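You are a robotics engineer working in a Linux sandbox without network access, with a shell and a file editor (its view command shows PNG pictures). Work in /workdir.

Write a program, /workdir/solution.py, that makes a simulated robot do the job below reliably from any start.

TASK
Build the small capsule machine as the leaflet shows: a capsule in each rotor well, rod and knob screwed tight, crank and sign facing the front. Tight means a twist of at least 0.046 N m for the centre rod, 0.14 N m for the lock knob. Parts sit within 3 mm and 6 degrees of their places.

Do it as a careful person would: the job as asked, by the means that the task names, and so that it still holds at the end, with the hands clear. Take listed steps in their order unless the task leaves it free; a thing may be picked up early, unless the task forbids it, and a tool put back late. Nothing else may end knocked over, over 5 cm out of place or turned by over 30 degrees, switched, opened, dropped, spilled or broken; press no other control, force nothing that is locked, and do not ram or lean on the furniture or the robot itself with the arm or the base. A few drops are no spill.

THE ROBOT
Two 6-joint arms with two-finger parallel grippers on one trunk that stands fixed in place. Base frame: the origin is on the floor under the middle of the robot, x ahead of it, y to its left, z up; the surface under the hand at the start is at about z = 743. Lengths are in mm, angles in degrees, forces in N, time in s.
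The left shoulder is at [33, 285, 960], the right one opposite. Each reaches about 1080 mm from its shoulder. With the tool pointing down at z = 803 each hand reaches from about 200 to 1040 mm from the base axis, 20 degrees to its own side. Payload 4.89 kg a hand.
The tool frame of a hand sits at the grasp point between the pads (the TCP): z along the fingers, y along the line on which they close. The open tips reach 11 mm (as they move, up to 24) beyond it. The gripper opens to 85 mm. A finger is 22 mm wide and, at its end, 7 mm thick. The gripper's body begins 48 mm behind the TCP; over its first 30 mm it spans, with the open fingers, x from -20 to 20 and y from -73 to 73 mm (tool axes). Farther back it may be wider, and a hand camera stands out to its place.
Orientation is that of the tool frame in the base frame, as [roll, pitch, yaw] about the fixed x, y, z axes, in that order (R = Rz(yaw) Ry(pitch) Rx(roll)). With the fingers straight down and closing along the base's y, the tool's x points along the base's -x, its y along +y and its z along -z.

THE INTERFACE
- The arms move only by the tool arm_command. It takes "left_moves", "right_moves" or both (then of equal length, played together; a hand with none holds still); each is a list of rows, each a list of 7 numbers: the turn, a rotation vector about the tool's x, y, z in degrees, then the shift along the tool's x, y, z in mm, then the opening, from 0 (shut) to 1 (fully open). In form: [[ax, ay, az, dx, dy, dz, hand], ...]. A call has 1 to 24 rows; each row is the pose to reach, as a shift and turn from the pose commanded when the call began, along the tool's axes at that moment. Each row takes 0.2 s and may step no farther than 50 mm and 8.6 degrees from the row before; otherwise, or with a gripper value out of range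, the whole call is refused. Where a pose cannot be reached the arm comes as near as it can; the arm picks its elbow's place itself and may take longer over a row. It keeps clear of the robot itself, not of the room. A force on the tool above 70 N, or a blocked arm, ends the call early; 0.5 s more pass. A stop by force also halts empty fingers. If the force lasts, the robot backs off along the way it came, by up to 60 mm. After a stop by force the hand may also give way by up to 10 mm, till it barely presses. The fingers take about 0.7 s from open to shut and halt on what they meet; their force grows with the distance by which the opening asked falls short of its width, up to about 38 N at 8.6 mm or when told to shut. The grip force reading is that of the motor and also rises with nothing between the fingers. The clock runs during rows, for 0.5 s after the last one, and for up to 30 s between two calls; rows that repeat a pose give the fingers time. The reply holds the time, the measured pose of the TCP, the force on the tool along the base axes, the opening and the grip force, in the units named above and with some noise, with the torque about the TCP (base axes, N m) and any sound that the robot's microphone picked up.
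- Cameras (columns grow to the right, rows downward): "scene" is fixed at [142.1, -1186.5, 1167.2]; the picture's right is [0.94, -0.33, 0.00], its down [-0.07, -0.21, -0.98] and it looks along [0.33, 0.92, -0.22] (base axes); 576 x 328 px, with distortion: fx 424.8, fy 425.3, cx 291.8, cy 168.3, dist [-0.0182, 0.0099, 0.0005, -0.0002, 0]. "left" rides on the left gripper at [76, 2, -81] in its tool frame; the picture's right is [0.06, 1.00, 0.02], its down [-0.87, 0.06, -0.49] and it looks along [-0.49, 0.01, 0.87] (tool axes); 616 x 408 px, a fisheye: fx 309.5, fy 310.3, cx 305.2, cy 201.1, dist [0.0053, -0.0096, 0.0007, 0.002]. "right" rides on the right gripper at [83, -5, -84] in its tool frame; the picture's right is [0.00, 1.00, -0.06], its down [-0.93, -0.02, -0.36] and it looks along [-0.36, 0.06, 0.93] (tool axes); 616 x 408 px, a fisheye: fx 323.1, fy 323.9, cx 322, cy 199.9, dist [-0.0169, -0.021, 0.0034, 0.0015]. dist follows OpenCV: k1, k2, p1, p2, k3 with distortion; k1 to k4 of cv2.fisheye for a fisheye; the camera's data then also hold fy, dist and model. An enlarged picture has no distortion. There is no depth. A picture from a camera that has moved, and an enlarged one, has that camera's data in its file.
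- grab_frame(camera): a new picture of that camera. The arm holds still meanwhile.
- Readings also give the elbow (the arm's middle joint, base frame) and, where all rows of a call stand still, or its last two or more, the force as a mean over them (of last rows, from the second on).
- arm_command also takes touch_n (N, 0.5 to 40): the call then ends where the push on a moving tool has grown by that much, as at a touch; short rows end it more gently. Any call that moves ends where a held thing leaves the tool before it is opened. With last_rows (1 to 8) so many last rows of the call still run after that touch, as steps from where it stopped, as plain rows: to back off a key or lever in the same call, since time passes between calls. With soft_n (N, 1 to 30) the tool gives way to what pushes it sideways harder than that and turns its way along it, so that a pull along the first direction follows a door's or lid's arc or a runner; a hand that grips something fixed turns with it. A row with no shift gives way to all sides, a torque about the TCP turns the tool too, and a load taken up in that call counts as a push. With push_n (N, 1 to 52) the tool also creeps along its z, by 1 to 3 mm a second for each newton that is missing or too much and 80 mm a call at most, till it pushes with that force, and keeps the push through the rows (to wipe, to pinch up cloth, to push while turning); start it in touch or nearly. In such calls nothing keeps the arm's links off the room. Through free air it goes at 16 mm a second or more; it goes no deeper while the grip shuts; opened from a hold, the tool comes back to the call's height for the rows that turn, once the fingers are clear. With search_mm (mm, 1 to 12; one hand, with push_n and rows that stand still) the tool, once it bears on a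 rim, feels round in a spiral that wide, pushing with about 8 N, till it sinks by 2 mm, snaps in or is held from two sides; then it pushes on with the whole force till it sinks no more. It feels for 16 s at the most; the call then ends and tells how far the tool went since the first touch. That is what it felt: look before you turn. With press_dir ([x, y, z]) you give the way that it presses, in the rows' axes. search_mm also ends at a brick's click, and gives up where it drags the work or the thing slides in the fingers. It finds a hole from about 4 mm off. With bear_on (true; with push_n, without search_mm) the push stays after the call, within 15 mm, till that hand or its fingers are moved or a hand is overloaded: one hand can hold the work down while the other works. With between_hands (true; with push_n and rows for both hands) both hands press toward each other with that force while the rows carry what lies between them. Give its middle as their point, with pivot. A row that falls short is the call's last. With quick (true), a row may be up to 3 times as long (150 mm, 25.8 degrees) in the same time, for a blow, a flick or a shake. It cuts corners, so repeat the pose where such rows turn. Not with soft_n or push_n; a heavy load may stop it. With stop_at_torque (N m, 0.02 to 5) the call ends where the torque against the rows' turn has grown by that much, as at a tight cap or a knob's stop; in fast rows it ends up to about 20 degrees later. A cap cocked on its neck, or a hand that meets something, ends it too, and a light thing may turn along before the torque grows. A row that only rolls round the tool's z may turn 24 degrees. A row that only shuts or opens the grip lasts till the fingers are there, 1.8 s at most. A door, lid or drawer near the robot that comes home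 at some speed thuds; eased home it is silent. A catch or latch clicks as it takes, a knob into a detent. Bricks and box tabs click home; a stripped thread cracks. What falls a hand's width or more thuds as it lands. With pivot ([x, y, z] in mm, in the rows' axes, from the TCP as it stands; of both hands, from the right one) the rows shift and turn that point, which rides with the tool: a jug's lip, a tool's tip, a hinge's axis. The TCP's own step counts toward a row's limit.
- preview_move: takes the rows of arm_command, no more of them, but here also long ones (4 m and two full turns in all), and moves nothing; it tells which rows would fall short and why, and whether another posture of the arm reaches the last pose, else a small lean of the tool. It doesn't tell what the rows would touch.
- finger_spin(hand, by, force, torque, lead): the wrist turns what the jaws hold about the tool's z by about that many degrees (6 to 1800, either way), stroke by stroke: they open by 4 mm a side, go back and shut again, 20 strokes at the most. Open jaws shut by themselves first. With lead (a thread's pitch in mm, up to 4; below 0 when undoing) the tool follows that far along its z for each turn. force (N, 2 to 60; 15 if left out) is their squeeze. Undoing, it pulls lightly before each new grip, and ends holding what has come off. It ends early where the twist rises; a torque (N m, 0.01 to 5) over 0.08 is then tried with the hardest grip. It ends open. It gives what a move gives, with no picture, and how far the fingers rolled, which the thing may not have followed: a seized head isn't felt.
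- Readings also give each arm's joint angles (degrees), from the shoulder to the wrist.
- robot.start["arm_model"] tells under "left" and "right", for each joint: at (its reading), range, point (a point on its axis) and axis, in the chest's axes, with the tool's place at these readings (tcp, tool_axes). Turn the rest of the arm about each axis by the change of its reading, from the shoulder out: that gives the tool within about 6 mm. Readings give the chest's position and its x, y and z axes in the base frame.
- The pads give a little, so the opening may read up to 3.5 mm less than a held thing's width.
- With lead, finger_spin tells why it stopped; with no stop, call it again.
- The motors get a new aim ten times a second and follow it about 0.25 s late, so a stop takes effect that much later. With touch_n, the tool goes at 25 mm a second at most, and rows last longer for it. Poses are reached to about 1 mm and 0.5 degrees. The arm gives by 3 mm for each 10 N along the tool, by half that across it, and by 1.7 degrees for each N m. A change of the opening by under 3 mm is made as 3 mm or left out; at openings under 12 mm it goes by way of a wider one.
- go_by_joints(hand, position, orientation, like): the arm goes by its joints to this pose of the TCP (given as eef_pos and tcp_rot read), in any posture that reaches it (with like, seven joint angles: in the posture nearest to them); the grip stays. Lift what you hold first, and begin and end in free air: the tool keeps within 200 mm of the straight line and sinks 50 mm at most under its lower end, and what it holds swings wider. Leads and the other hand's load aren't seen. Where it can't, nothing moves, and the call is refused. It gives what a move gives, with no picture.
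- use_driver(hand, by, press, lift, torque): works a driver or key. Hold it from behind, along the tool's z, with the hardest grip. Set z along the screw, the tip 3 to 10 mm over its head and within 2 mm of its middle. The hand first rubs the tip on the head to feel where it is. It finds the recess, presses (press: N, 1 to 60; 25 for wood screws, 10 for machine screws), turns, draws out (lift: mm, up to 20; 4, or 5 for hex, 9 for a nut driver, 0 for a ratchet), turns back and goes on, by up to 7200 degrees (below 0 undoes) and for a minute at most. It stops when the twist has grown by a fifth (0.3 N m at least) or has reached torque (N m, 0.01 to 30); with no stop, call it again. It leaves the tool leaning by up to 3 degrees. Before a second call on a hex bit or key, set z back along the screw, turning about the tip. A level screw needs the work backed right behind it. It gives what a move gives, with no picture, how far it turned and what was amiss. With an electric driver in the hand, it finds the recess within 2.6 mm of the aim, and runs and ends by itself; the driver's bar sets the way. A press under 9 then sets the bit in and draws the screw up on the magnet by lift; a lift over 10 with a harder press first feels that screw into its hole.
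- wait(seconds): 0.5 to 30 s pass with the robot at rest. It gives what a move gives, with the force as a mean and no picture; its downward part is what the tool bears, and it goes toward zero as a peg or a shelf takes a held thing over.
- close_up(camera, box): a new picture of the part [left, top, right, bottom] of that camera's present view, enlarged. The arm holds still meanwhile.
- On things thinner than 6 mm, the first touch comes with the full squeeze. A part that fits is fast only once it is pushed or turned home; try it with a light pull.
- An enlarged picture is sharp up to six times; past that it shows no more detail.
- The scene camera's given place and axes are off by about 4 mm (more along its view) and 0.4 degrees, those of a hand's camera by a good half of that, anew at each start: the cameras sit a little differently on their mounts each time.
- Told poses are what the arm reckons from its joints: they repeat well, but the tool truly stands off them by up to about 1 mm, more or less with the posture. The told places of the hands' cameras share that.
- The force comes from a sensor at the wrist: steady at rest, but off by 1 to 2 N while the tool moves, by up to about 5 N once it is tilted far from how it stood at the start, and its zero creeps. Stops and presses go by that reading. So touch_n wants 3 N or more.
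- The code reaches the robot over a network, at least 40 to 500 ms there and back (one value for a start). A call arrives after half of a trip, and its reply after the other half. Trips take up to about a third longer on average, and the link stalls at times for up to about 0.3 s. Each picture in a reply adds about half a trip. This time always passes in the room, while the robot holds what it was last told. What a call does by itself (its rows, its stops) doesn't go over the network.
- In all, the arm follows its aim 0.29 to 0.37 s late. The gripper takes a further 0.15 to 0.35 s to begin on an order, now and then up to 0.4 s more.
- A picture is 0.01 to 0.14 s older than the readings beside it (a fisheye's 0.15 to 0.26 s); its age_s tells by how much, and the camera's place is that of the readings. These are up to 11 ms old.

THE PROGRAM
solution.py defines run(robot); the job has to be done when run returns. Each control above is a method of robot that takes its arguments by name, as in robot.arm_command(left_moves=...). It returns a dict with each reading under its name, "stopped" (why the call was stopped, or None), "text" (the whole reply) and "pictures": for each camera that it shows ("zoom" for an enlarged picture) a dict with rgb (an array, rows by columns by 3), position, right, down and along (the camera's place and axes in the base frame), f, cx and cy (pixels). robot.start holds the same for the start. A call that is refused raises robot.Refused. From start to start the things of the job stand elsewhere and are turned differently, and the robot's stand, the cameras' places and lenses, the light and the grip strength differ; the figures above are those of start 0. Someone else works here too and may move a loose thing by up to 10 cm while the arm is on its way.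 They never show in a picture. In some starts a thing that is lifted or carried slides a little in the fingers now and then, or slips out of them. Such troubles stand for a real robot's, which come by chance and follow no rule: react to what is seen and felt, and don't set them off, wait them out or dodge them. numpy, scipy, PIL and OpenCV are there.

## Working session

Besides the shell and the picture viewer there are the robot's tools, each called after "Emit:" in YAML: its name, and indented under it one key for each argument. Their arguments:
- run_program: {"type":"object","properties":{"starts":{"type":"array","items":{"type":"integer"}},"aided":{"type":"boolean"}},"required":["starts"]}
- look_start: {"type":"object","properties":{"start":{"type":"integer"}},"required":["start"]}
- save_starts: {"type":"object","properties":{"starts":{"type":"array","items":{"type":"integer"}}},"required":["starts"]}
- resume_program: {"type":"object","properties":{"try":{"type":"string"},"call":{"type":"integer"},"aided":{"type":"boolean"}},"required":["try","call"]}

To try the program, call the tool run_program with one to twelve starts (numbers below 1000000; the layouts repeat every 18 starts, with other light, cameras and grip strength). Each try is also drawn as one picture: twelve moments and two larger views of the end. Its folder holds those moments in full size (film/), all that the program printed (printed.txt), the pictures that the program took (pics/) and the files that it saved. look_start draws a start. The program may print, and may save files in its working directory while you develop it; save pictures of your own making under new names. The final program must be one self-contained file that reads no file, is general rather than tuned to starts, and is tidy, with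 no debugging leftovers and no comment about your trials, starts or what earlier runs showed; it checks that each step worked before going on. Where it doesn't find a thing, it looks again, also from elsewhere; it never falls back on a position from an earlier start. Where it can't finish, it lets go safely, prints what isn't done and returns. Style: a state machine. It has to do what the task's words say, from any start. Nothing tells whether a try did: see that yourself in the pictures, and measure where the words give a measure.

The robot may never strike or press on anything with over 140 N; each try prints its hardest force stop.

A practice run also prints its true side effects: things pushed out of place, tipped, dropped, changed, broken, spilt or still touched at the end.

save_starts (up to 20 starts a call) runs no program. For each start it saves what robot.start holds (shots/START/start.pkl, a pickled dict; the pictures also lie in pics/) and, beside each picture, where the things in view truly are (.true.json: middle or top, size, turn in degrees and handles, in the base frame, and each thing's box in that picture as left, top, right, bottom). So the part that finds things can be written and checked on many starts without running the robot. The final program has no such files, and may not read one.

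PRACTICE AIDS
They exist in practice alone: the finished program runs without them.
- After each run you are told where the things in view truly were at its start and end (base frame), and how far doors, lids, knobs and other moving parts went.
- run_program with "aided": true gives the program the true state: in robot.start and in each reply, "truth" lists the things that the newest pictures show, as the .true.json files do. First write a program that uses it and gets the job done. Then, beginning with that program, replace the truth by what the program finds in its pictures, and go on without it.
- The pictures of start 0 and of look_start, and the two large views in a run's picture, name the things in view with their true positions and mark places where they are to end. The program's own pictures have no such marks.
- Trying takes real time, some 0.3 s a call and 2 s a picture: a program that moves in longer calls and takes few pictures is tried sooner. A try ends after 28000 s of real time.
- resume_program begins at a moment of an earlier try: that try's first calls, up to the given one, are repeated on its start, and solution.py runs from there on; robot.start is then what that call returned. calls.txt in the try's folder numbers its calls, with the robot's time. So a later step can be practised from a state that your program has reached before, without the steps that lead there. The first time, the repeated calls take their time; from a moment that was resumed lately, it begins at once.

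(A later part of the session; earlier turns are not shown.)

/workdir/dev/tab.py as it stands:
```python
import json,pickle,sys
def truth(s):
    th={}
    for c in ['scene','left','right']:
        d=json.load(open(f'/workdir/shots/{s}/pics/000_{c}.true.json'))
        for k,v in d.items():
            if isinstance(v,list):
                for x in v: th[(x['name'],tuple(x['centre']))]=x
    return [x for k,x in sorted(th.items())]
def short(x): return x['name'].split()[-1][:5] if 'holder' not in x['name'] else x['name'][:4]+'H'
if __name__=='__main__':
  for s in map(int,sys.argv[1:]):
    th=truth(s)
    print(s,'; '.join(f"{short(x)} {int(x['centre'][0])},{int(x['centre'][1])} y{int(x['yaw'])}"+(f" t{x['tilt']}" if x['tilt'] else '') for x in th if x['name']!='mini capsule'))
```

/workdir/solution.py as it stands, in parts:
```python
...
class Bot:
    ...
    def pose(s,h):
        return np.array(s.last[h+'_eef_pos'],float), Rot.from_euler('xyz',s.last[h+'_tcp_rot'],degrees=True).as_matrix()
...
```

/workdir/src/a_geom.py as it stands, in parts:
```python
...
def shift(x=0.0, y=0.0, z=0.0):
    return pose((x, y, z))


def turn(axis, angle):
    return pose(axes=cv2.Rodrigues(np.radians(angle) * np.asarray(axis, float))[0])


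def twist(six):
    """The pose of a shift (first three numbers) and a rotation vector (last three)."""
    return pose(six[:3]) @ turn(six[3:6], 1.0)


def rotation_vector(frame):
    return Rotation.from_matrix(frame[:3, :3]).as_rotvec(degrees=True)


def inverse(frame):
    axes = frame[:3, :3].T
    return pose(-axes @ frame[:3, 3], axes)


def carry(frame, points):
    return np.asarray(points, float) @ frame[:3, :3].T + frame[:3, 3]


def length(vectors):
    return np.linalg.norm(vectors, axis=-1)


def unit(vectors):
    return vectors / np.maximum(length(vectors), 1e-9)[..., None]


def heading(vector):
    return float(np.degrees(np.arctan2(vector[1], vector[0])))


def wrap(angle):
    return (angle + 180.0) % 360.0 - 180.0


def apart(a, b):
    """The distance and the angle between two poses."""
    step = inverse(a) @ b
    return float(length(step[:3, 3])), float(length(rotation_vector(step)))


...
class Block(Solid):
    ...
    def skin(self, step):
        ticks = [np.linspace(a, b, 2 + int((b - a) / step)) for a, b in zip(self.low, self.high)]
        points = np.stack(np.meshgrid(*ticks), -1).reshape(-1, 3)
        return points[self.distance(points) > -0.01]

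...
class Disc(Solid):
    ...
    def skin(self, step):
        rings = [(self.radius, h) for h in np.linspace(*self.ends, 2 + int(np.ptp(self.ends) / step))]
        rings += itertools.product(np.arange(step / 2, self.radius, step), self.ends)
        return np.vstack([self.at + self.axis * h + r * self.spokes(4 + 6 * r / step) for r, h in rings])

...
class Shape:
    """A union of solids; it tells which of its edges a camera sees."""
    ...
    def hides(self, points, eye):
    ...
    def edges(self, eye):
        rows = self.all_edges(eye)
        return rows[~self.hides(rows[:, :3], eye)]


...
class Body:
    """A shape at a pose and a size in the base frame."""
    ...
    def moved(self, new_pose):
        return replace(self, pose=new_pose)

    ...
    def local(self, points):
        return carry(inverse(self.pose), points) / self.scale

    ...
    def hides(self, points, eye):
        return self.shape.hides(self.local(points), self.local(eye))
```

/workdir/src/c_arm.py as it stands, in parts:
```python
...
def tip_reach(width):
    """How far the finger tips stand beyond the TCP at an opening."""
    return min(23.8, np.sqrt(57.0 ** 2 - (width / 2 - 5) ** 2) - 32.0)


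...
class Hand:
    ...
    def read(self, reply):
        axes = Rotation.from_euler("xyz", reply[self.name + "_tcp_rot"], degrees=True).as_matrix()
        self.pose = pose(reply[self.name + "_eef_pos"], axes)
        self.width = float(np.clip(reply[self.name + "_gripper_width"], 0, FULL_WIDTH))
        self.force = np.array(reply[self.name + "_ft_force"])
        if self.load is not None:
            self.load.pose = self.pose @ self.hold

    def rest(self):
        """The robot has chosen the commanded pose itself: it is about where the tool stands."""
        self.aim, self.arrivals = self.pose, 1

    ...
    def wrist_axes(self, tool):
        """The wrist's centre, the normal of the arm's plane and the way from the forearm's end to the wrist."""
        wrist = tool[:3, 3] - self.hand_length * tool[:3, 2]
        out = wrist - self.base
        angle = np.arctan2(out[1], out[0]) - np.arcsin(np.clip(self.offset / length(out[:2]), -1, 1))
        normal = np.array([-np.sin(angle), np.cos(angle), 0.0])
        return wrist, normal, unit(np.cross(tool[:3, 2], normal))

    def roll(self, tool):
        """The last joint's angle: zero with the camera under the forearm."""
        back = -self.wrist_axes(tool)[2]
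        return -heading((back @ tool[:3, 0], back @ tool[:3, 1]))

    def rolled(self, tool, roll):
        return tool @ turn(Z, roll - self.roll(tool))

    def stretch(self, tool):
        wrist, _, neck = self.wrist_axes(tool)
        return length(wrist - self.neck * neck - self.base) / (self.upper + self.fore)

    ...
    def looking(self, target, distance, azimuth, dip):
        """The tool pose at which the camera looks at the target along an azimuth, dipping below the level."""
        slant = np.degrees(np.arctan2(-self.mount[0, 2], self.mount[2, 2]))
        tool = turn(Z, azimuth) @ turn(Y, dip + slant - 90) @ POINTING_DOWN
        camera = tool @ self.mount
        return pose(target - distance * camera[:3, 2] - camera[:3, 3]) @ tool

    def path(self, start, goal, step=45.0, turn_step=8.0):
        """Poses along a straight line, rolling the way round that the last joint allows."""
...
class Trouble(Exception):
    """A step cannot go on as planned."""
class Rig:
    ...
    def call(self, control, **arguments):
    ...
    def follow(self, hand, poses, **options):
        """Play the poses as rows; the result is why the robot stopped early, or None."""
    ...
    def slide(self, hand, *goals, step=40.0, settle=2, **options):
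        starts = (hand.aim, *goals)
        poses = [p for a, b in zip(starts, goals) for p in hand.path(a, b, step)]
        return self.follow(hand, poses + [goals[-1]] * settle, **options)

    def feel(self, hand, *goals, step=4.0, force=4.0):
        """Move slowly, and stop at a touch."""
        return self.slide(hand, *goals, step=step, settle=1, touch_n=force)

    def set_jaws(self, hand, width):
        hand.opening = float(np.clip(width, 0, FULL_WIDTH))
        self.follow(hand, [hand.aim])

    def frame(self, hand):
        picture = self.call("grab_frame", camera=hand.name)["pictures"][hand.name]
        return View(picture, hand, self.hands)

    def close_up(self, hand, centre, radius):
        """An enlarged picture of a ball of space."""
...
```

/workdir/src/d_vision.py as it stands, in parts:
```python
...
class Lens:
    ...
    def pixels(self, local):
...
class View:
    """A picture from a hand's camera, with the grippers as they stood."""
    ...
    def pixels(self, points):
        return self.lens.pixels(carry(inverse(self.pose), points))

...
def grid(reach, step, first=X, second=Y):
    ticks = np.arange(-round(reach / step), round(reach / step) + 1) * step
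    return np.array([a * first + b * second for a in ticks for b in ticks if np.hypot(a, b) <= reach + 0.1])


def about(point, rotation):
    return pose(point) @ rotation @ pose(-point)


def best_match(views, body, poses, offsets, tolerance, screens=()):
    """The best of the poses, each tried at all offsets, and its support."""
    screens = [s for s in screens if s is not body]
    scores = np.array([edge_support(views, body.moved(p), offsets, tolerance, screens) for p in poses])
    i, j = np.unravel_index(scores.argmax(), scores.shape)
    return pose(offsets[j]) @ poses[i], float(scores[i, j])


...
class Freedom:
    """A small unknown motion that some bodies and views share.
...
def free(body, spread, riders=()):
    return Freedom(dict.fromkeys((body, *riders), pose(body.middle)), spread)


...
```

```bash
cd /workdir/src && cat > f_room.py <<'E'


# ---------------------------------------------------------------- planning

@dataclass
class Plan:
    """How one hand takes a part and where it puts it: on its seat, or on the table if there is no base."""

    hand: Hand
    grasp: Grasp
    opening: float
    base: Body
    seat: np.ndarray
    way: np.ndarray

    def hold(self, scale):
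        """The part's pose in the tool frame."""
        tips = pose(self.grasp.tips[:3, 3] * scale, self.grasp.tips[:3, :3])
        return shift(z=tip_reach(self.grasp.width * scale)) @ inverse(tips)

    def stations(self):
        """The part's poses along its way in."""
        origin = self.base.pose if self.base else np.eye(4)
        return [origin @ pose(offset) @ self.seat for offset in self.way]


def ball_gap(a, b):
    return (length(a[:, None, :3] - b[:, :3]) - a[:, None, 3] - b[:, 3]).min()


def hand_balls(hand, tool):
    centres = [(0, 0, -10), (0, 0, -65), (0, 0, -140), hand.told_mount[:3, 3] + (6, 0, -16)]
    return np.c_[carry(tool, centres), (62, 75, 45, 32)]


BACK_OFF = 55.0
LIFT = 35.0


class Room:
    """The table, the things on it, and the ways that are free among them."""

    def __init__(self, hands, table):
        self.hands, self.table, self.things = hands, table, []

    def named(self, name):
        return [thing for thing in self.things if thing.name == name]

    def cloud(self, *left_out):
        return np.vstack([np.zeros((0, 3))] + [thing.skin for thing in self.things if thing not in left_out])

    def gap(self, hand, tool, width, cloud, load=None):
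        """The least distance from the hand, its arm and its load to the points and the table."""
        body, links = hand.body(tool, width), hand.links(tool)
        corners = [corner for s in body.shape.solids for corner in itertools.product(*zip(s.low, s.high))]
        balls = np.vstack(links[1:])
        gaps = [body.distance(cloud, 30), 2 + 2 * (body.world(corners)[:, 2].min() - self.table),
                (balls[:, 2] - balls[:, 3]).min() - self.table - 10,
                2 * ball_gap(hand_balls(hand, tool)[1:], np.vstack(links[:2]))]
        high = cloud[cloud[:, 2] > (balls[:, 2] - balls[:, 3]).min() - 40]
        if len(high):
            gaps.append(ball_gap(balls, np.c_[high[::3], np.full(len(high[::3]), 10)]))
        if load is not None:
            gaps += [load.distance(cloud, 30), load.skin[:, 2].min() - self.table]
        return min(gaps)

    def arm_gap(self, hand, tool, other_tool=None):
        other = self.hands[hand is self.hands[0]]
        other_tool = other.pose if other_tool is None else other_tool
        return ball_gap(np.vstack([*hand.links(tool), hand_balls(hand, tool)]),
                        np.vstack([*other.links(other_tool), hand_balls(other, other_tool)]))

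    def allows(self, hand, tool, width, cloud, margin):
        return hand.reaches(tool, reserve=8) and self.gap(hand, tool, width, cloud) > margin

    def route(self, hand, goal):
        """The corners of the lowest free way to the goal, or None."""
        start, cloud, width = hand.aim, self.cloud(hand.load), max(hand.width, hand.opening)

        def gaps(tool):
            load = hand.load and hand.load.moved(tool @ hand.hold)
            return np.array([self.gap(hand, tool, width, cloud, load), self.arm_gap(hand, tool)])

        ends = [(tool[:3, 3], gaps(tool) - 1.5) for tool in (start, goal)]

        def passes(tool):
            needed = np.min([gap + 0.3 * length(tool[:3, 3] - end) for end, gap in ends], 0)
            near_end = min(length(tool[:3, 3] - end) for end, _ in ends) < 30
            return (near_end or hand.reaches(tool, reserve=-9)) and (gaps(tool) > np.minimum(needed, 20)).all()

        def corner(tool, height, pull):
            return pose(unit((hand.base - tool[:3, 3]) * (1, 1, 0)) * pull + Z * max(0.0, height - tool[2, 3])) @ tool

        ways, top = [[goal]], max(start[2, 3], goal[2, 3])
        for pull, rise in itertools.product((0, 90, 200), (15, 50, 100, 160, 230, 300)):
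            ways.append([corner(start, top + rise, pull), corner(goal, top + rise, pull), goal])
            if pull:
                ways.append([shift(z=30) @ start, *ways[-1][:2], shift(z=30) @ goal, goal])
        for way in ways:
            if all(passes(tool) for a, b in zip([start] + way, way) for tool in hand.path(a, b, 25, 12)):
                return way
        return None

    def take_opening(self, plan, part, cloud, margin):
        """The widest opening at which the fingers get round the part, or None."""
        tool = part.pose @ inverse(plan.hold(part.scale))
        for extra in (18, 10):
            width = min(FULL_WIDTH, plan.grasp.width * part.scale + extra)
            poses = [tool @ shift(z=-back) for back in (0, BACK_OFF / 2, BACK_OFF)] + [shift(z=LIFT) @ tool]
            if all(self.allows(plan.hand, p, width, cloud, margin) for p in poses):
                return width
        return None

    def way_in(self, plan, part, cloud, margin, spare):
        """The plan's way, cut short by up to the spare length where the hand would touch; None if it cannot go."""
        width, back = plan.grasp.width * part.scale, unit(plan.way[-2] - plan.way[-1])
        for short in np.arange(0, spare + 0.1, 2):
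            way = np.vstack([plan.way[:-1], plan.way[-1] + short * back])
            tools = [p @ inverse(plan.hold(part.scale)) for p in replace(plan, way=way).stations()]
            tools.append(tools[-1] @ shift(z=-LIFT))
            if not all(plan.hand.reaches(tool, reserve=8) for tool in tools):
                return None
            if all(self.gap(plan.hand, tool, w, cloud) > margin for tool in tools[::-1] for w in (width, width + 9)):
                return way
        return None

    def transfer(self, part, grasps, base, seats, way, spare=0.0, hands=None):
        """The handiest plan that brings the part to one of the seats, or None."""
        cloud, options = self.cloud(part), []
        for hand, grasp in itertools.product(hands or self.hands, grasps):
            plan = Plan(hand, grasp, 0.0, base, np.eye(4), way)
            to_tool = inverse(plan.hold(part.scale))
            take = part.pose @ to_tool
            if take[2, 2] > -0.3 or not hand.reaches(take, reserve=8):
                continue
            for seat in seats:
                put = replace(plan, seat=seat).stations()[0] @ to_tool
                if put[2, 2] < 0.1 and hand.reaches(put, reserve=8):
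                    rolls = hand.roll(take), hand.roll(put)
                    cost = (grasp.cost + 4 * hand.stretch(take) + 2 * hand.stretch(put) ** 4
                            + (abs(rolls[0]) + abs(rolls[1]) + abs(rolls[0] - rolls[1])) / 300)
                    options.append((cost, replace(plan, seat=seat)))
        options.sort(key=lambda option: option[0])
        for margin in (8.0, 3.0, 0.7):
            openings = {}
            for _, plan in options:
                key = plan.hand, plan.grasp
                if key not in openings:
                    openings[key] = self.take_opening(plan, part, cloud, margin)
                way_in = openings[key] and self.way_in(plan, part, cloud, 0.7 if base else margin, spare)
                if way_in is not None:
                    return replace(plan, opening=openings[key], way=way_in)
        return None

    def fitting(self, part, step, base, places):
        seats = [pose(np.array(place) * part.scale) @ turn(Z, angle) for place in places for angle in step.turns]
        return self.transfer(part, GRASPS[part.name], base, seats, np.array(step.way) * part.scale, step.spare)

    def parking(self, hand):
        return hand.rolled(pose((hand.base[0] + 340, 0.8 * hand.base[1], self.table + 330)) @ POINTING_DOWN, 0)

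    def viewpoint(self, hand, target, cost, distances, dips, keep_from=()):
        """The free tool pose of least cost(azimuth, dip, distance) from which the camera sees the target."""
        cloud, outward = self.cloud(), heading(target - hand.base)
        options = itertools.product(outward + np.arange(-150, 151, 15), dips, distances)
        for azimuth, dip, distance in sorted(options, key=lambda o: cost(*o) + abs(o[0] - outward) / 200):
            tool = hand.looking(target, distance, azimuth, dip)
            eye = (tool @ hand.mount)[:3, 3]
            if (self.allows(hand, tool, FULL_WIDTH, cloud, 25) and abs(hand.wrist_axes(tool)[0][1]) < 640
                    and not any(leaflet.hides(target[None], eye)[0] for leaflet in self.named("leaflet"))
                    and all(self.arm_gap(hand, tool, other) > 40 for other in keep_from)):
                return tool
        return None
E
cat > g_job.py <<'E'


# ---------------------------------------------------------------- the job

class State(enum.Enum):
    SURVEY = enum.auto()
    CALIBRATE = enum.auto()
    CHOOSE = enum.auto()
    PLAN = enum.auto()
    APPROACH = enum.auto()
    GRIP = enum.auto()
    CARRY = enum.auto()
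    ALIGN = enum.auto()
    INSERT = enum.auto()
    SCREW = enum.auto()
    RELEASE = enum.auto()
    PUSH_HOME = enum.auto()
    CHECK = enum.auto()
    SEARCH = enum.auto()
    END = enum.auto()


TOLD_TABLE_HEIGHT = 743.0


def pad_shape(width):
    half, tip = width / 2, tip_reach(width)
    return Shape(*[Block(22, (side * half, side * (half + 6.5)), (tip - 37.5, tip)) for side in (-1, 1)])


class Job:
    def __init__(self, robot):
        self.rig = Rig(robot)
        self.room = Room(self.rig.hands, TOLD_TABLE_HEIGHT)
        self.steps = list(STEPS)
        self.machine = []
        self.part = self.plan = self.watcher = None
        self.attempts = self.insertions = 0
        self.handlers = {
            State.SURVEY: self.survey, State.CALIBRATE: self.calibrate, State.CHOOSE: self.choose,
            State.PLAN: self.make_plan, State.APPROACH: self.approach, State.GRIP: self.grip,
            State.CARRY: self.bring, State.ALIGN: self.align, State.INSERT: self.insert, State.SCREW: self.screw,
            State.RELEASE: self.release, State.PUSH_HOME: self.push_home, State.CHECK: self.check,
            State.SEARCH: self.search}

    def run(self):
        state = State.SURVEY
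        while state is not State.END:
            log('--', state.name, self.steps[0].part if self.steps else '')  #D
            state = self.handlers[state]()
        for hand in self.rig.hands:
            self.park(hand)

    @property
    def step(self):
        return self.steps[0]

    @property
    def housing(self):
        return self.machine[0]

    # ------------------------------------------------------------ moving

    def travel(self, hand, goal):
        way = self.room.route(hand, goal)
        other = self.rig.other(hand)
        if (way is None or self.room.arm_gap(hand, goal) < 20) and other.load is None:
            self.go(other, self.room.route(other, self.room.parking(other)))
            self.watcher = None
            way = self.room.route(hand, goal)
        self.go(hand, way)

    def go(self, hand, way):
        if way is None:
            raise Trouble(f"no free way for the {hand.name} hand")
        stopped = self.rig.slide(hand, *[corner for corner in way for _ in range(2)], settle=1)
        if not stopped and apart(hand.pose, way[-1])[0] > 3:
            stopped = self.rig.slide(hand, way[-1])
        if stopped or apart(hand.pose, way[-1])[0] > 3:
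            raise Trouble(f"the {hand.name} hand did not arrive: {stopped}")

    def park(self, hand):
        self.travel(hand, self.room.parking(hand))

    def post_watcher(self):
        """Put the other hand where its camera sees the seat from the side, out of the working arm's way."""
        plan, part = self.plan, self.part
        hand, to_tool = self.rig.other(plan.hand), inverse(plan.hold(part.scale))
        stations = plan.stations()
        take, put = shift(z=BACK_OFF) @ part.pose @ to_tool, stations[0] @ to_tool
        busy = [take, *plan.hand.path(shift(z=100) @ take, put, 100, 45), stations[-1] @ to_tool]
        if self.step.torque:
            busy += [put @ turn(Z, angle) for angle in range(45, 360, 45)]
        target = stations[-2][:3, 3]
        own = heading(target - (put @ plan.hand.mount)[:3, 3])
        facing = heading(self.housing.pose[:3, 1])

        def cost(azimuth, dip, distance):
            behind = max(0, abs(wrap(azimuth - facing)) - 60) / 30 * (part.name in ("plate", "scoop"))
            return np.cos(np.radians(azimuth - own)) ** 2 + behind + distance / 200 + dip / 40

        post = self.room.viewpoint(hand, target, cost, (260, 320, 390, 470), (25, 35, 48), busy)
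        hand.opening = FULL_WIDTH
        self.travel(hand, self.room.parking(hand) if post is None else post)
        self.watcher = None if post is None else hand

    # ------------------------------------------------------------ looking

    def look_at_work(self, target, radius=85.0):
        hands = [self.plan.hand] + [self.watcher] * (self.watcher is not None)
        return [self.rig.close_up(hand, target, radius) for hand in hands]

    def move_machine(self, housing_pose):
        motion = housing_pose @ inverse(self.housing.pose)
        for body in self.machine:
            body.pose = motion @ body.pose

    def fit_work(self, views, spread):
        """Fit the machine and the part at work to the views, in the frame of the first view's hand."""
        part, housing = self.part, self.housing
        freedoms = [free(housing, (3, 3, 0.7, 0, 0, 1.5), self.machine), free(part, spread)]
        freedoms += [Freedom({view: pose(part.pose[:3, 3])}, (1, 1, 1, 0.15, 0.15, 0.15)) for view in views[1:]]
        before = housing.pose, part.pose  #D
        found = fit(views, [*self.machine, part], freedoms, self.room.things)
        log('fit_work', {b.name: round(f, 2) for b, f in found.items()}, 'housing', delta(before[0], housing.pose), 'part', delta(before[1], part.pose), 'obs', freedoms[-1].value[:6])  #D
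        shot('work_' + part.name, views, [*self.machine, part], self.room.things)  #D
        return found

    # ------------------------------------------------------------ states

    def survey(self):
        rig = self.rig
        views = [View(rig.robot.start["pictures"][hand.name], hand, rig.hands) for hand in rig.hands]
        for ahead, aside in ((430, 0.85), (600, 0.45)):
            for hand in rig.hands:
                spot = np.array([hand.base[0] + ahead, aside * hand.base[1], self.room.table])
                self.travel(hand, hand.looking(spot, 450, 0, 85))
                views.append(rig.frame(hand))
        keep('survey', views)  #D
        self.room.things = truth_things(self)  #D
        self.machine = self.room.named("housing")
        return State.CALIBRATE

    def calibrate(self):
        """Measure how the cameras sit on the hands, the kit's scale and the table's height."""
        rig, room, housing = self.rig, self.room, self.housing
        target, views, pads = housing.world((0, 0, 70)), [], []
        for hand in rig.hands:
            self.park(rig.other(hand))
            for side, steep in ((-85, 50), (0, 85), (85, 50)):
                wanted = heading(target - hand.base) + side
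                post = room.viewpoint(
                    hand, target, lambda azimuth, dip, distance: (abs(azimuth - wanted) + abs(dip - steep)) / 30
                    + distance / 60, (250, 310, 380), (40, 50, 65, 85), [rig.other(hand).pose])
                if post is not None:
                    self.travel(hand, post)
                    views.append(rig.close_up(hand, target, 95))
            rig.set_jaws(hand, 50)  #D
            rig.slide(hand, hand.aim)  #D
            pads.append(rig.close_up(hand, carry(hand.pose, (0, 0, 5)), 45))  #D
            hand.opening = FULL_WIDTH  #D
        keep('calib', views + pads)  #D
        turns = [about(housing.middle, turn(Z, angle)) @ housing.pose for angle in (-3, 0, 3)]
        housing.pose = best_match(views, housing, turns, grid(6, 1.5), 3.0)[0]
        for reaches in ((7, 5, 4, 3, 2), (2, 1.5, 1, 0.7, 0.5)):
            mounts = [Freedom({v: v.pose for v in views if v.hand is hand}, (2, 2, 3.5, 0.25, 0.25, 0.25))
                      for hand in rig.hands]
            postures = [Freedom({v: pose(target)}, (0.35, 0.35, 0.35, 0.1, 0.1, 0.1)) for v in views]
            found = fit(views, [housing], [free(housing, (9, 9, 9, 0, 0, 5, 0.03)), *mounts, *postures], (), reaches)
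            for hand, mount in zip(rig.hands, mounts):
                hand.mount_error = hand.mount_error @ twist(mount.value)
        log('calib', found[housing], housing.scale, housing.pose[:3, 3], [delta(np.eye(4), h.mount_error) for h in rig.hands])  #D
        for thing in room.things:
            if thing is not housing:
                thing.pose = shift(z=housing.pose[2, 3] - room.table) @ thing.pose
                thing.scale = thing.scale if thing.name == "leaflet" else housing.scale
        room.table = housing.pose[2, 3]
        return State.CHOOSE

    def choose(self):
        if not self.steps:
            return State.END
        self.attempts = 0
        self.part = next(thing for thing in self.room.named(self.step.part) if thing not in self.machine)
        return State.PLAN

    def base(self):
        return next(body for body in self.machine if body.name == self.step.base)

    def free_seats(self):
        taken = [self.base().local(body.pose[:3, 3]) for body in self.machine if body.name == self.step.part]
        return [seat for seat in self.step.seats if all(length(seat - other) > 10 for other in taken)]

    def make_plan(self):
        self.attempts += 1
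        if self.attempts > 3:
            raise Trouble("too many attempts")
        self.plan = self.room.fitting(self.part, self.step, self.base(), self.free_seats())
        if self.plan is None:
            raise Trouble("no plan")
        log('plan', self.plan.hand.name, self.plan.grasp.width, self.plan.grasp.cost, self.plan.opening, self.plan.way[-1])  #D
        return State.APPROACH

    def approach(self):
        plan, part, hand = self.plan, self.part, self.plan.hand
        self.post_watcher()
        hover = part.pose @ inverse(plan.hold(part.scale)) @ shift(z=-BACK_OFF)
        views = []
        if part.name in ("plate", "sign"):
            face = heading(part.pose[:3, 1])
            post = self.room.viewpoint(hand, part.middle, lambda azimuth, dip, distance: distance / 100 + dip / 30
                                       + 2 * np.sin(np.radians(azimuth - face)) ** 2, (200, 260), (50, 65))
            if post is not None:
                hand.opening = FULL_WIDTH
                self.travel(hand, post)
                views.append(self.rig.close_up(hand, part.middle, part.radius + 25))
        hand.opening = plan.opening
        self.travel(hand, hover)
        views.append(self.rig.close_up(hand, part.middle, part.radius + 25))
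        keep('hover_' + part.name, views)  #D
        before = part.pose
        turns = [about(part.middle, turn(Z, angle)) @ part.pose for angle in range(-8, 9, 2)]
        part.pose, support = best_match(views, part, turns, grid(10, 1.0), 1.2, self.room.things)
        found = fit(views, [part], [free(part, (3, 3, 0.5, 0, 0, 4))], self.room.things)[part]
        log('hover', support, found, delta(before, part.pose))  #D
        shot('hover_' + part.name, views, [part], self.room.things)  #D
        return State.GRIP if found > 0.35 else State.SEARCH

    def grip(self):
        rig, plan, part, hand = self.rig, self.plan, self.part, self.plan.hand
        hold = plan.hold(part.scale)
        tool = part.pose @ inverse(hold)
        rig.slide(hand, tool @ shift(z=-BACK_OFF + 5), settle=0)
        rig.feel(hand, tool, step=5)
        if apart(hand.pose, tool)[0] < 2.5:
            width = plan.grasp.width * part.scale
            rig.set_jaws(hand, width - 5 if part.name == "capsule" else 0)
            log('grip', hand.width, width, delta(tool, hand.pose), hand.force)  #D
            if max(0.6, width - 3.5) < hand.width < width + 2:
                seen = inverse(hand.pose) @ part.pose
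                hand.load, hand.hold = part, pose((seen[:3, 3] - hold[:3, 3]) * (1, 0, 1)) @ hold
                rig.slide(hand, shift(z=LIFT) @ hand.aim, step=10, settle=0)
                return State.CARRY
            rig.set_jaws(hand, plan.opening)
        rig.slide(hand, tool @ shift(z=-BACK_OFF))
        return State.SEARCH

    def bring(self):
        hand = self.plan.hand
        self.travel(hand, self.plan.stations()[0] @ inverse(hand.hold))
        self.insertions = 0
        return State.ALIGN

    def align(self):
        """See how the part sits in the fingers and where its seat is, and bring it to the mouth of the seat."""
        plan, part, hand = self.plan, self.part, self.plan.hand
        for look in range(2):
            views = self.look_at_work(plan.stations()[-2][:3, 3])
            keep('align_' + part.name, views)  #D
            self.fit_work(views, (2, 2, 2, 2, 2, 2))
            hand.hold = inverse(hand.pose) @ part.pose
            if look == 0:
                tools = [station @ inverse(hand.hold) for station in plan.stations()]
                self.rig.feel(hand, *tools[:-1], step=6)
        return State.INSERT

    def remaining(self):
        stations = self.plan.stations()
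        inward = unit(stations[-1][:3, 3] - stations[-2][:3, 3])
        return (stations[-1][:3, 3] - self.part.pose[:3, 3]) @ inward, inward

    def insert(self):
        rig, plan, hand = self.rig, self.plan, self.plan.hand
        tools = [station @ inverse(hand.hold) for station in plan.stations()]
        rig.feel(hand, tools[-2], tools[-1], step=2.5, force=5)
        left, inward = self.remaining()
        log('insert', left, delta(plan.stations()[-1], self.part.pose), hand.force)  #D
        if left > 1.5:
            rig.follow(hand, [hand.aim] * 2, push_n=8, search_mm=2, press_dir=list(inward @ hand.aim[:3, :3]))
            left, inward = self.remaining()
            log('search', left, delta(plan.stations()[-1], self.part.pose), hand.force)  #D
        if left < 1.5:
            return State.SCREW if self.step.torque else State.RELEASE
        self.insertions += 1
        if self.insertions > 2:
            return State.RELEASE
        rig.slide(hand, tools[-2], tools[0], step=10)
        return State.ALIGN

    def screw(self):
        hand = self.plan.hand
        hand.load = None
        for _ in range(3):
            reply = self.rig.call("finger_spin", hand=hand.name, by=1800, force=30, torque=self.step.torque, lead=1.0)
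            hand.rest()
            hand.opening = hand.width
            if reply["stopped"]:
                break
        return State.RELEASE

    def release(self):
        rig, plan, hand = self.rig, self.plan, self.plan.hand
        hand.load = None
        rig.set_jaws(hand, plan.grasp.width * self.part.scale + 9)
        rise = 100 if self.part.name in ("capsule", "guard") else BACK_OFF
        rig.slide(hand, hand.aim @ shift(z=-rise), step=15)
        return State.PUSH_HOME if self.part.name == "scoop" else State.CHECK

    def push_home(self):
        rig, hand, housing = self.rig, self.plan.hand, self.housing
        leaning = pose(housing.world((0, -74.5, 19)), hand.aim[:3, :3])
        inward = housing.pose[:3, 1]
        home = leaning @ shift(x=-10 * np.sign(inward @ leaning[:3, 0]), z=1 - tip_reach(20))
        hand.opening = 20
        rig.slide(hand, pose(-28 * inward) @ home @ shift(z=-40), pose(-28 * inward) @ home, step=15)
        rig.feel(hand, pose(3 * inward) @ home, step=2, force=3)
        log('push', delta(home, hand.pose), (hand.pose[:3, 3] - home[:3, 3]) @ inward)  #D
        rig.slide(hand, pose(-8 * inward) @ home, pose(-8 * inward) @ home @ shift(z=-BACK_OFF), step=15)
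        return State.CHECK

    def check(self):
        part, plan = self.part, self.plan
        part.pose = plan.base.pose @ plan.seat
        views = self.look_at_work(part.pose[:3, 3])
        keep('check_' + part.name, views)  #D
        self.fit_work(views, (2, 2, 2, 2, 2, 2))
        log('SEATED', part.name, delta(plan.base.pose @ plan.seat, part.pose))  #D
        self.machine.append(part)
        self.steps.pop(0)
        return State.CHOOSE

    def search(self):
        raise Trouble("lost")


def run(robot):
    Job(robot).run()
E
cat > z_dev.py <<'E'


# ======== development harness
import pickle, time, traceback
np.set_printoptions(precision=2, suppress=True, linewidth=200)
_LOG = []; _KEEP = []; _N = [0, 0.0, time.time()]; _JOB = []; _TRUTH = {}
NAMES = {'machine housing': 'housing', 'prize scoop': 'scoop', 'coin plate': 'plate', 'capsule rotor': 'rotor', 'mini capsule': 'capsule', 'rotor guard': 'guard', 'capsule hopper': 'hopper', 'hopper cover': 'cover', 'header sign': 'sign', 'centre rod': 'rod', 'lock knob': 'knob', 'slotted holder': 'sign holder', 'capsule holder': 'capsule holder', 'leaflet': 'leaflet'}
def _fmt(a):
    if isinstance(a, (float, np.floating)): return f'{a:.3f}' if abs(a) < 2 else f'{a:.1f}'
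    if isinstance(a, dict): return '{' + ' '.join(f'{k}:{_fmt(v)}' for k, v in a.items()) + '}'
    if isinstance(a, np.ndarray): return '[' + ' '.join(f'{v:.2f}' for v in a.ravel()) + ']'
    if isinstance(a, (list, tuple)): return '(' + ' '.join(map(_fmt, a)) + ')'
    return str(a)
def log(*a):
    line = f'{_N[0]:3d} {_N[1]:5.0f}s {time.time() - _N[2]:4.0f}r ' + ' '.join(map(_fmt, a))
    _LOG.append(line)
    if not _JOB: print(line)
def delta(a, b):
    d = inverse(a) @ b
    return np.r_[d[:3, 3], rotation_vector(d)]
def overlay(view, bodies, screens=()):
    im = np.ascontiguousarray(view.rgb).copy()
    for i, b in enumerate(bodies):
        for u in view.pixels(b.world(view.edges(b, screens)[:, :3])):
            cv2.circle(im, tuple(np.round(u * 16).astype(int).tolist()), 12, (255, 0, 0) if i == len(bodies) - 1 else (0, 255, 0), -1, cv2.LINE_AA, 4)
    return im[::-1, ::-1]
def shot(tag, views, bodies, screens=()):
    if _JOB: cv2.imwrite(f'o{_N[0]:03d}_{tag}.jpg', np.hstack([cv2.resize(overlay(v, bodies, screens), (616, 616)) for v in views])[..., ::-1])
def keep(tag, views):
    if not _JOB: return
    job = _JOB[0]
    _KEEP.append(dict(tag=tag, call=_N[0], views=[dict(pic={k: v for k, v in w.picture.items() if k != 'rgb'}, jpg=cv2.imencode('.jpg', w.rgb, [cv2.IMWRITE_JPEG_QUALITY, 97, cv2.IMWRITE_JPEG_SAMPLING_FACTOR, cv2.IMWRITE_JPEG_SAMPLING_FACTOR_444])[1], hand=w.hand.name, hands=w.hands_state) for w in views],
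                      things=[(t.name, t.pose.copy(), t.scale, t in job.machine, t is job.part) for t in job.room.things], table=job.room.table,
                      mounts=[h.mount_error.copy() for h in job.rig.hands], truth=_TRUTH.get('last')))
_view_init = View.__init__
def _vi(self, picture, hand, hands):
    _view_init(self, picture, hand, hands); self.picture = picture; self.hands_state = [(h.pose.copy(), h.width) for h in hands]
View.__init__ = _vi
_call = Rig.call
def _c(self, control, **kw):
    _N[0] += 1
    r = _call(self, control, **kw)
    _N[1] = r.get('clock', _N[1])
    if r.get('truth'): _TRUTH['last'] = r['truth']
    extra = [l.replace('the force on the tool changed by as much as was asked; the commanded pose now lies on the row\'s line, as far along as the tool got', 'touch') for l in r['text'].split('\n') if not l.startswith(('left_', 'right_', 'chest', 'clock', 'left joints', 'right joints', 'taken')) and 'of its own' not in l]
    if extra: log('   >', control, extra)
    return r
Rig.call = _c
def truth_body(t, scale):
    name = NAMES[t['name']]; shape = SHAPES[name]
    F = pose(t['centre']) @ turn(Z, t['yaw']) @ turn(X, t['tilt'])
    if name == 'leaflet':
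        return Body(shape, F @ shift(0, -t['size'][1] / 2 + 3, -t['size'][2] / 2) @ turn(X, -25), t['size'][0] / 430, name)
    mid = {'housing': (0, -3.8, 56.4), 'plate': (0, -11, 26), 'knob': (0, 0, 10.5), 'rod': (0, 0, 46.8)}.get(name, shape.middle)
    return Body(shape, F @ pose(-np.array(mid) * scale), scale, name)
def truth_things(job):
    T = {}
    for r in [job.rig.robot.start] + [job.rig.call('grab_frame', camera=h) for h in HANDS]:
        for t in r['truth']: T[t['name'], tuple(t['centre'])] = t
    H = [t for t in T.values() if t['name'] == 'machine housing'][0]
    job.room.table = H['foot_top_z'][0]
    _KEEP.append(dict(tag='truth', truth=list(T.values())))
    return [truth_body(t, H['size'][0] / 116) for t in T.values()]
def run(robot):
    job = Job(robot); _JOB.append(job); _N[2] = time.time()
    if ONLY is not None: job.steps = [s for s in job.steps if s.part in ONLY]
    _KEEP.append(dict(tag='start', start={k: v for k, v in robot.start.items() if k != 'pictures'}, pics={h: {k: v for k, v in robot.start['pictures'][h].items() if k != 'rgb'} for h in HANDS}))
    try:
        job.run()
    except Exception:
        log(traceback.format_exc()); print(traceback.format_exc()[-300:])
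    log('end; left to do:', [s.part for s in job.steps], 'cpu', time.process_time())
    print(_LOG[-1])
    open('log.txt', 'w').write('\n'.join(_LOG) + '\n')
    pickle.dump(_KEEP, open('keep.pkl', 'wb'))
E
cat > ../build.py <<'E'
"""build.py [final | only=a,b]: joins src/ into solution.py (and dev/sol.py for offline tests)."""
import glob,sys
fs=sorted(glob.glob('/workdir/src/[a-y]_*.py')); src=''.join(open(f).read() for f in fs)
only=[a[5:].split(',') for a in sys.argv if a.startswith('only=')]
dev=src+f'\nONLY = {only[0] if only else None}\n'+open('/workdir/src/z_dev.py').read()
open('/workdir/dev/sol.py','w').write(dev)
if 'final' in sys.argv: out=''.join(l for l in src.splitlines(True) if not l.rstrip().endswith('#D'))
else: out=dev
if 'offline' not in sys.argv: open('/workdir/solution.py','w').write(out)
compile(out,'solution.py','exec')
E
cd .. && python3 build.py && cat > dev/t_plan.py <<'E'
from sol import *
import tab,sys
class R:
    Refused=Exception
def world(s):
    r=R(); r.start=pickle.load(open(f'/workdir/shots/{s}/start.pkl','rb'))
    job=Job(r); T={}
    for k in [s,s+18]+{0:[180000],1:[900001]}.get(s,[]):
        th=tab.truth(k)
        for n in set(t['name'] for t in th):
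            if n not in T: T[n]=[t for t in th if t['name']==n]
    H=T['machine housing'][0]; job.room.table=H['foot_top_z'][0]
    job.room.things=[truth_body(t,H['size'][0]/116) for v in T.values() for t in v]; job.machine=job.room.named('housing')
    return job
if __name__=='__main__':
  for s in map(int,sys.argv[1:]):
    job=world(s); out=[]; t=time.time()
    while job.steps:
        job.choose(); st=job.step
        plan=job.room.fitting(job.part,st,job.base(),job.free_seats())
        if plan is None: out.append(st.part.upper()+'!'); job.part.pose=job.base().pose@pose(np.array(job.free_seats()[0])*job.part.scale)
        else:
            out.append(f"{st.part[:4]}:{plan.hand.name[0]}"+(f"{plan.grasp.cost:.0f}/{length(plan.way[-1]):.0f}" if st.spare else '')); job.part.pose=plan.base.pose@plan.seat
        job.machine.append(job.part); job.steps.pop(0)
    print(s,' '.join(out),round(time.time()-t,1))
E
cd dev && python3 t_plan.py $(seq 0 17)
```

```text
0 plat:r2/18 scoo:l2/9 roto:l rod:l caps:l0/4 caps:l0/4 caps:l0/4 caps:l0/6 guar:l0/3 hopp:r cove:r knob:l sign:r 4.9
1 plat:r5/24 scoo:l2/10 roto:l rod:l caps:l0/4 caps:l0/4 caps:l0/4 caps:l0/4 guar:l0/3 hopp:l cove:r knob:l sign:r 3.7
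2 plat:r5/23 SCOOP! roto:l rod:l caps:l0/4 caps:l0/4 caps:l0/4 caps:l0/4 guar:r0/3 hopp:r cove:r knob:l sign:r 3.2
3 plat:r4/21 SCOOP! roto:r rod:r caps:r0/4 caps:r0/4 caps:l0/4 caps:l0/4 guar:r0/3 hopp:r cove:r knob:l sign:r 6.6
4 plat:r0/19 scoo:r2/10 roto:r rod:r caps:r0/4 caps:r0/4 caps:r0/4 caps:r0/4 guar:r0/3 hopp:r cove:r knob:r sign:r 4.2
5 plat:r0/20 scoo:r2/10 roto:r rod:r caps:r0/4 caps:r0/4 caps:l0/4 CAPSULE! guar:r0/3 hopp:r cove:r KNOB! sign:r 3.0
6 PLATE! scoo:l2/10 roto:r rod:l caps:l0/4 caps:l0/4 caps:l0/4 caps:l0/4 guar:l0/3 hopp:r cove:l knob:r sign:r 3.4
7 plat:r0/18 scoo:l2/9 roto:l rod:l caps:l0/4 caps:l0/6 caps:l0/4 caps:l0/4 guar:r0/3 hopp:r cove:r knob:l sign:r 4.6
8 plat:r0/20 scoo:r2/10 roto:r rod:r caps:l0/4 caps:l0/4 caps:l0/4 caps:r0/4 guar:l0/3 hopp:r cove:r knob:l sign:r 4.4
9 plat:r5/23 scoo:l2/10 roto:r rod:r caps:l0/4 caps:l0/4 caps:l0/4 caps:l0/4 guar:r0/3 hopp:r cove:r knob:l sign:r 2.9
10 PLATE! SCOOP! roto:r rod:l caps:l0/4 caps:l0/4 caps:l0/4 caps:l0/4 guar:l0/3 hopp:l cove:l knob:l SIGN! 3.4
11 plat:r2/19 SCOOP! roto:r rod:r caps:r0/4 caps:r0/4 caps:r0/4 CAPSULE! guar:r0/3 hopp:r cove:r knob:r sign:r 4.7
12 plat:r0/20 scoo:r2/10 roto:l rod:l caps:l0/4 caps:l0/4 caps:l0/4 caps:l0/4 guar:l0/3 hopp:r cove:r knob:l sign:r 4.2
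13 plat:l5/23 SCOOP! roto:l rod:l caps:l0/4 caps:l0/4 caps:l0/4 caps:l0/4 guar:l0/3 hopp:r cove:r knob:l sign:r 5.2
14 plat:l4/22 SCOOP! roto:l rod:l caps:l0/4 caps:l0/4 caps:l0/4 caps:l0/4 guar:l0/3 hopp:r COVER! knob:l SIGN! 3.6
15 plat:r0/19 scoo:l2/10 roto:l rod:l caps:l0/4 caps:l0/4 caps:l0/4 caps:l0/4 guar:l0/3 hopp:r cove:r knob:l sign:r 3.6
16 plat:r4/21 scoo:r2/10 roto:r rod:r caps:l0/4 caps:l0/4 caps:r0/4 caps:r0/4 guar:l0/3 hopp:r cove:r knob:l sign:r 5.0
17 plat:l2/19 SCOOP! ROTOR! rod:l caps:l0/4 caps:l0/4 caps:l0/4 caps:l0/4 guar:l0/3 hopp:l cove:l knob:l sign:r 5.7
```

Emit:
run_program:
  starts: [12,7]
  aided: true

```text
start 12: the program ran to its end; ended at 560 s after 182 calls; force stops 0; side effects: wr ball2 is still touched; picture: runs/008_start12/film.png
truly, at the start (base frame, mm): machine housing middle [577.0, 23.0, 791.0], turned -93.0 degrees; prize scoop middle [446.0, -13.0, 747.0], turned 106.0 degrees; coin plate middle [505.0, -452.0, 745.0], turned 41.0 degrees; capsule rotor middle [380.0, 149.0, 750.0], turned -14.0 degrees; mini capsule middle [477.0, 266.0, 749.0], turned 112.0 degrees; mini capsule middle [550.0, 262.0, 758.0], turned -159.0 degrees; mini capsule middle [542.0, 226.0, 758.0], turned 175.0 degrees; mini capsule middle [534.0, 189.0, 758.0], turned -65.0 degrees; rotor guard middle [414.0, 344.0, 746.0], turned -129.0 degrees; capsule hopper middle [609.0, -139.0, 777.0], turned -148.0 degrees; hopper cover middle [809.0, -288.0, 747.0], turned 84.0 degrees; header sign middle [507.0, -259.0, 764.0], turned 131.0 degrees; centre rod middle [526.0, 153.0, 786.0], turned 69.0 degrees; lock knob middle [362.0, 382.0, 746.0], turned 147.0 degrees; leaflet middle [726.0, 401.0, 875.0], turned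 -68.0 degrees; capsule holder middle [543.0, 231.0, 744.0], turned -103.0 degrees
truly, at the end (base frame, mm): machine housing middle [574.0, 26.0, 791.0], turned -108.0 degrees; prize scoop middle [538.0, 38.0, 752.0], turned 71.0 degrees; coin plate middle [513.0, 46.0, 796.0], turned -108.0 degrees; capsule rotor middle [577.0, 25.0, 834.0], turned -16.0 degrees; mini capsule middle [547.0, 32.0, 833.0], turned 89.0 degrees; mini capsule middle [586.0, 55.0, 833.0], turned -180.0 degrees; mini capsule middle [542.0, 226.0, 793.0], turned 175.0 degrees; mini capsule middle [534.0, 189.0, 758.0], turned -65.0 degrees; rotor guard middle [414.0, 344.0, 746.0], turned -129.0 degrees; capsule hopper middle [609.0, -139.0, 777.0], turned -148.0 degrees; hopper cover middle [809.0, -288.0, 747.0], turned 84.0 degrees; header sign middle [507.0, -259.0, 764.0], turned 131.0 degrees; centre rod middle [577.0, 25.0, 883.0], turned 28.0 degrees; lock knob middle [362.0, 382.0, 746.0], turned 147.0 degrees; capsule holder middle [544.0, 231.0, 744.0], turned -103.0 degrees; leaflet middle [726.0, 401.0, 875.0], turned -68.0 degrees
~~~~~~~~~~^^^^^^^^^^^^^^^^^^^^^^^^^^^^^^^^^^^^^^^^^^^^^^^^^^^^
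  File "solution.py", line 1087, in travel
    self.go(hand, way)
    ~~~~~~~^^^^^^^^^^^
  File "solution.py", line 1091, in go
    raise Trouble(f"no free way for the {hand.name} hand")
<run_path>.Trouble: no free way for the left hand

182   560s  548r end; left to do: (capsule capsule guard hopper cover knob sign) cpu 19.6

start 7: the program ran to its end; ended at 119 s after 59 calls; force stops 0; side effects: wr cup is still touched; picture: runs/008_start7/film.png
truly, at the start (base frame, mm): machine housing middle [579.0, -63.0, 790.0], turned -10.0 degrees; prize scoop middle [506.0, 289.0, 749.0], turned 109.0 degrees; coin plate middle [420.0, -366.0, 747.0], turned 98.0 degrees; capsule rotor middle [476.0, 64.0, 752.0], turned -134.0 degrees; mini capsule middle [686.0, 196.0, 759.0], turned -67.0 degrees; mini capsule middle [691.0, 161.0, 759.0], turned -9.0 degrees; mini capsule middle [695.0, 126.0, 759.0], turned 134.0 degrees; mini capsule middle [700.0, 91.0, 759.0], turned -124.0 degrees; rotor guard middle [408.0, -100.0, 747.0], turned 26.0 degrees; capsule hopper middle [743.0, -164.0, 777.0], turned -90.0 degrees; hopper cover middle [623.0, -438.0, 748.0], turned -45.0 degrees; header sign middle [476.0, -266.0, 765.0], turned 97.0 degrees; centre rod middle [704.0, 56.0, 785.0], turned -13.0 degrees; lock knob middle [632.0, 244.0, 748.0], turned -105.0 degrees; capsule holder middle [695.0, 131.0, 745.0], turned -83.0 degrees; slotted holder middle [471.0, -227.0, 745.0], turned -83.0 degrees
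truly, at the end (base frame, mm): machine housing middle [580.0, -62.0, 790.0], turned -10.0 degrees; prize scoop middle [506.0, 289.0, 784.0], turned 109.0 degrees; coin plate middle [569.0, -121.0, 795.0], turned -10.0 degrees; capsule rotor middle [476.0, 64.0, 752.0], turned -134.0 degrees; mini capsule middle [686.0, 196.0, 759.0], turned -67.0 degrees; mini capsule middle [691.0, 161.0, 759.0], turned -9.0 degrees; mini capsule middle [695.0, 126.0, 759.0], turned 134.0 degrees; mini capsule middle [700.0, 91.0, 759.0], turned -124.0 degrees; rotor guard middle [408.0, -100.0, 747.0], turned 26.0 degrees; capsule hopper middle [743.0, -164.0, 777.0], turned -90.0 degrees; hopper cover middle [623.0, -438.0, 748.0], turned -45.0 degrees; header sign middle [476.0, -266.0, 765.0], turned 97.0 degrees; centre rod middle [704.0, 56.0, 785.0], turned -13.0 degrees; lock knob middle [632.0, 244.0, 748.0], turned -105.0 degrees; capsule holder middle [695.0, 131.0, 745.0], turned -83.0 degrees; slotted holder middle [471.0, -227.0, 745.0], turned -83.0 degrees
~~~~~~~~~~^^^^^^^^^^^^^^^^^^^^^^^^^^^^^^^^^^^^^^^^^^^^^^^^^^^^
  File "solution.py", line 1087, in travel
    self.go(hand, way)
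    ~~~~~~~^^^^^^^^^^^
  File "solution.py", line 1091, in go
    raise Trouble(f"no free way for the {hand.name} hand")
<run_path>.Trouble: no free way for the left hand

 59   118s   86r end; left to do: (scoop rotor rod capsule capsule capsule capsule guard hopper cover knob sign) cpu 6.0
```

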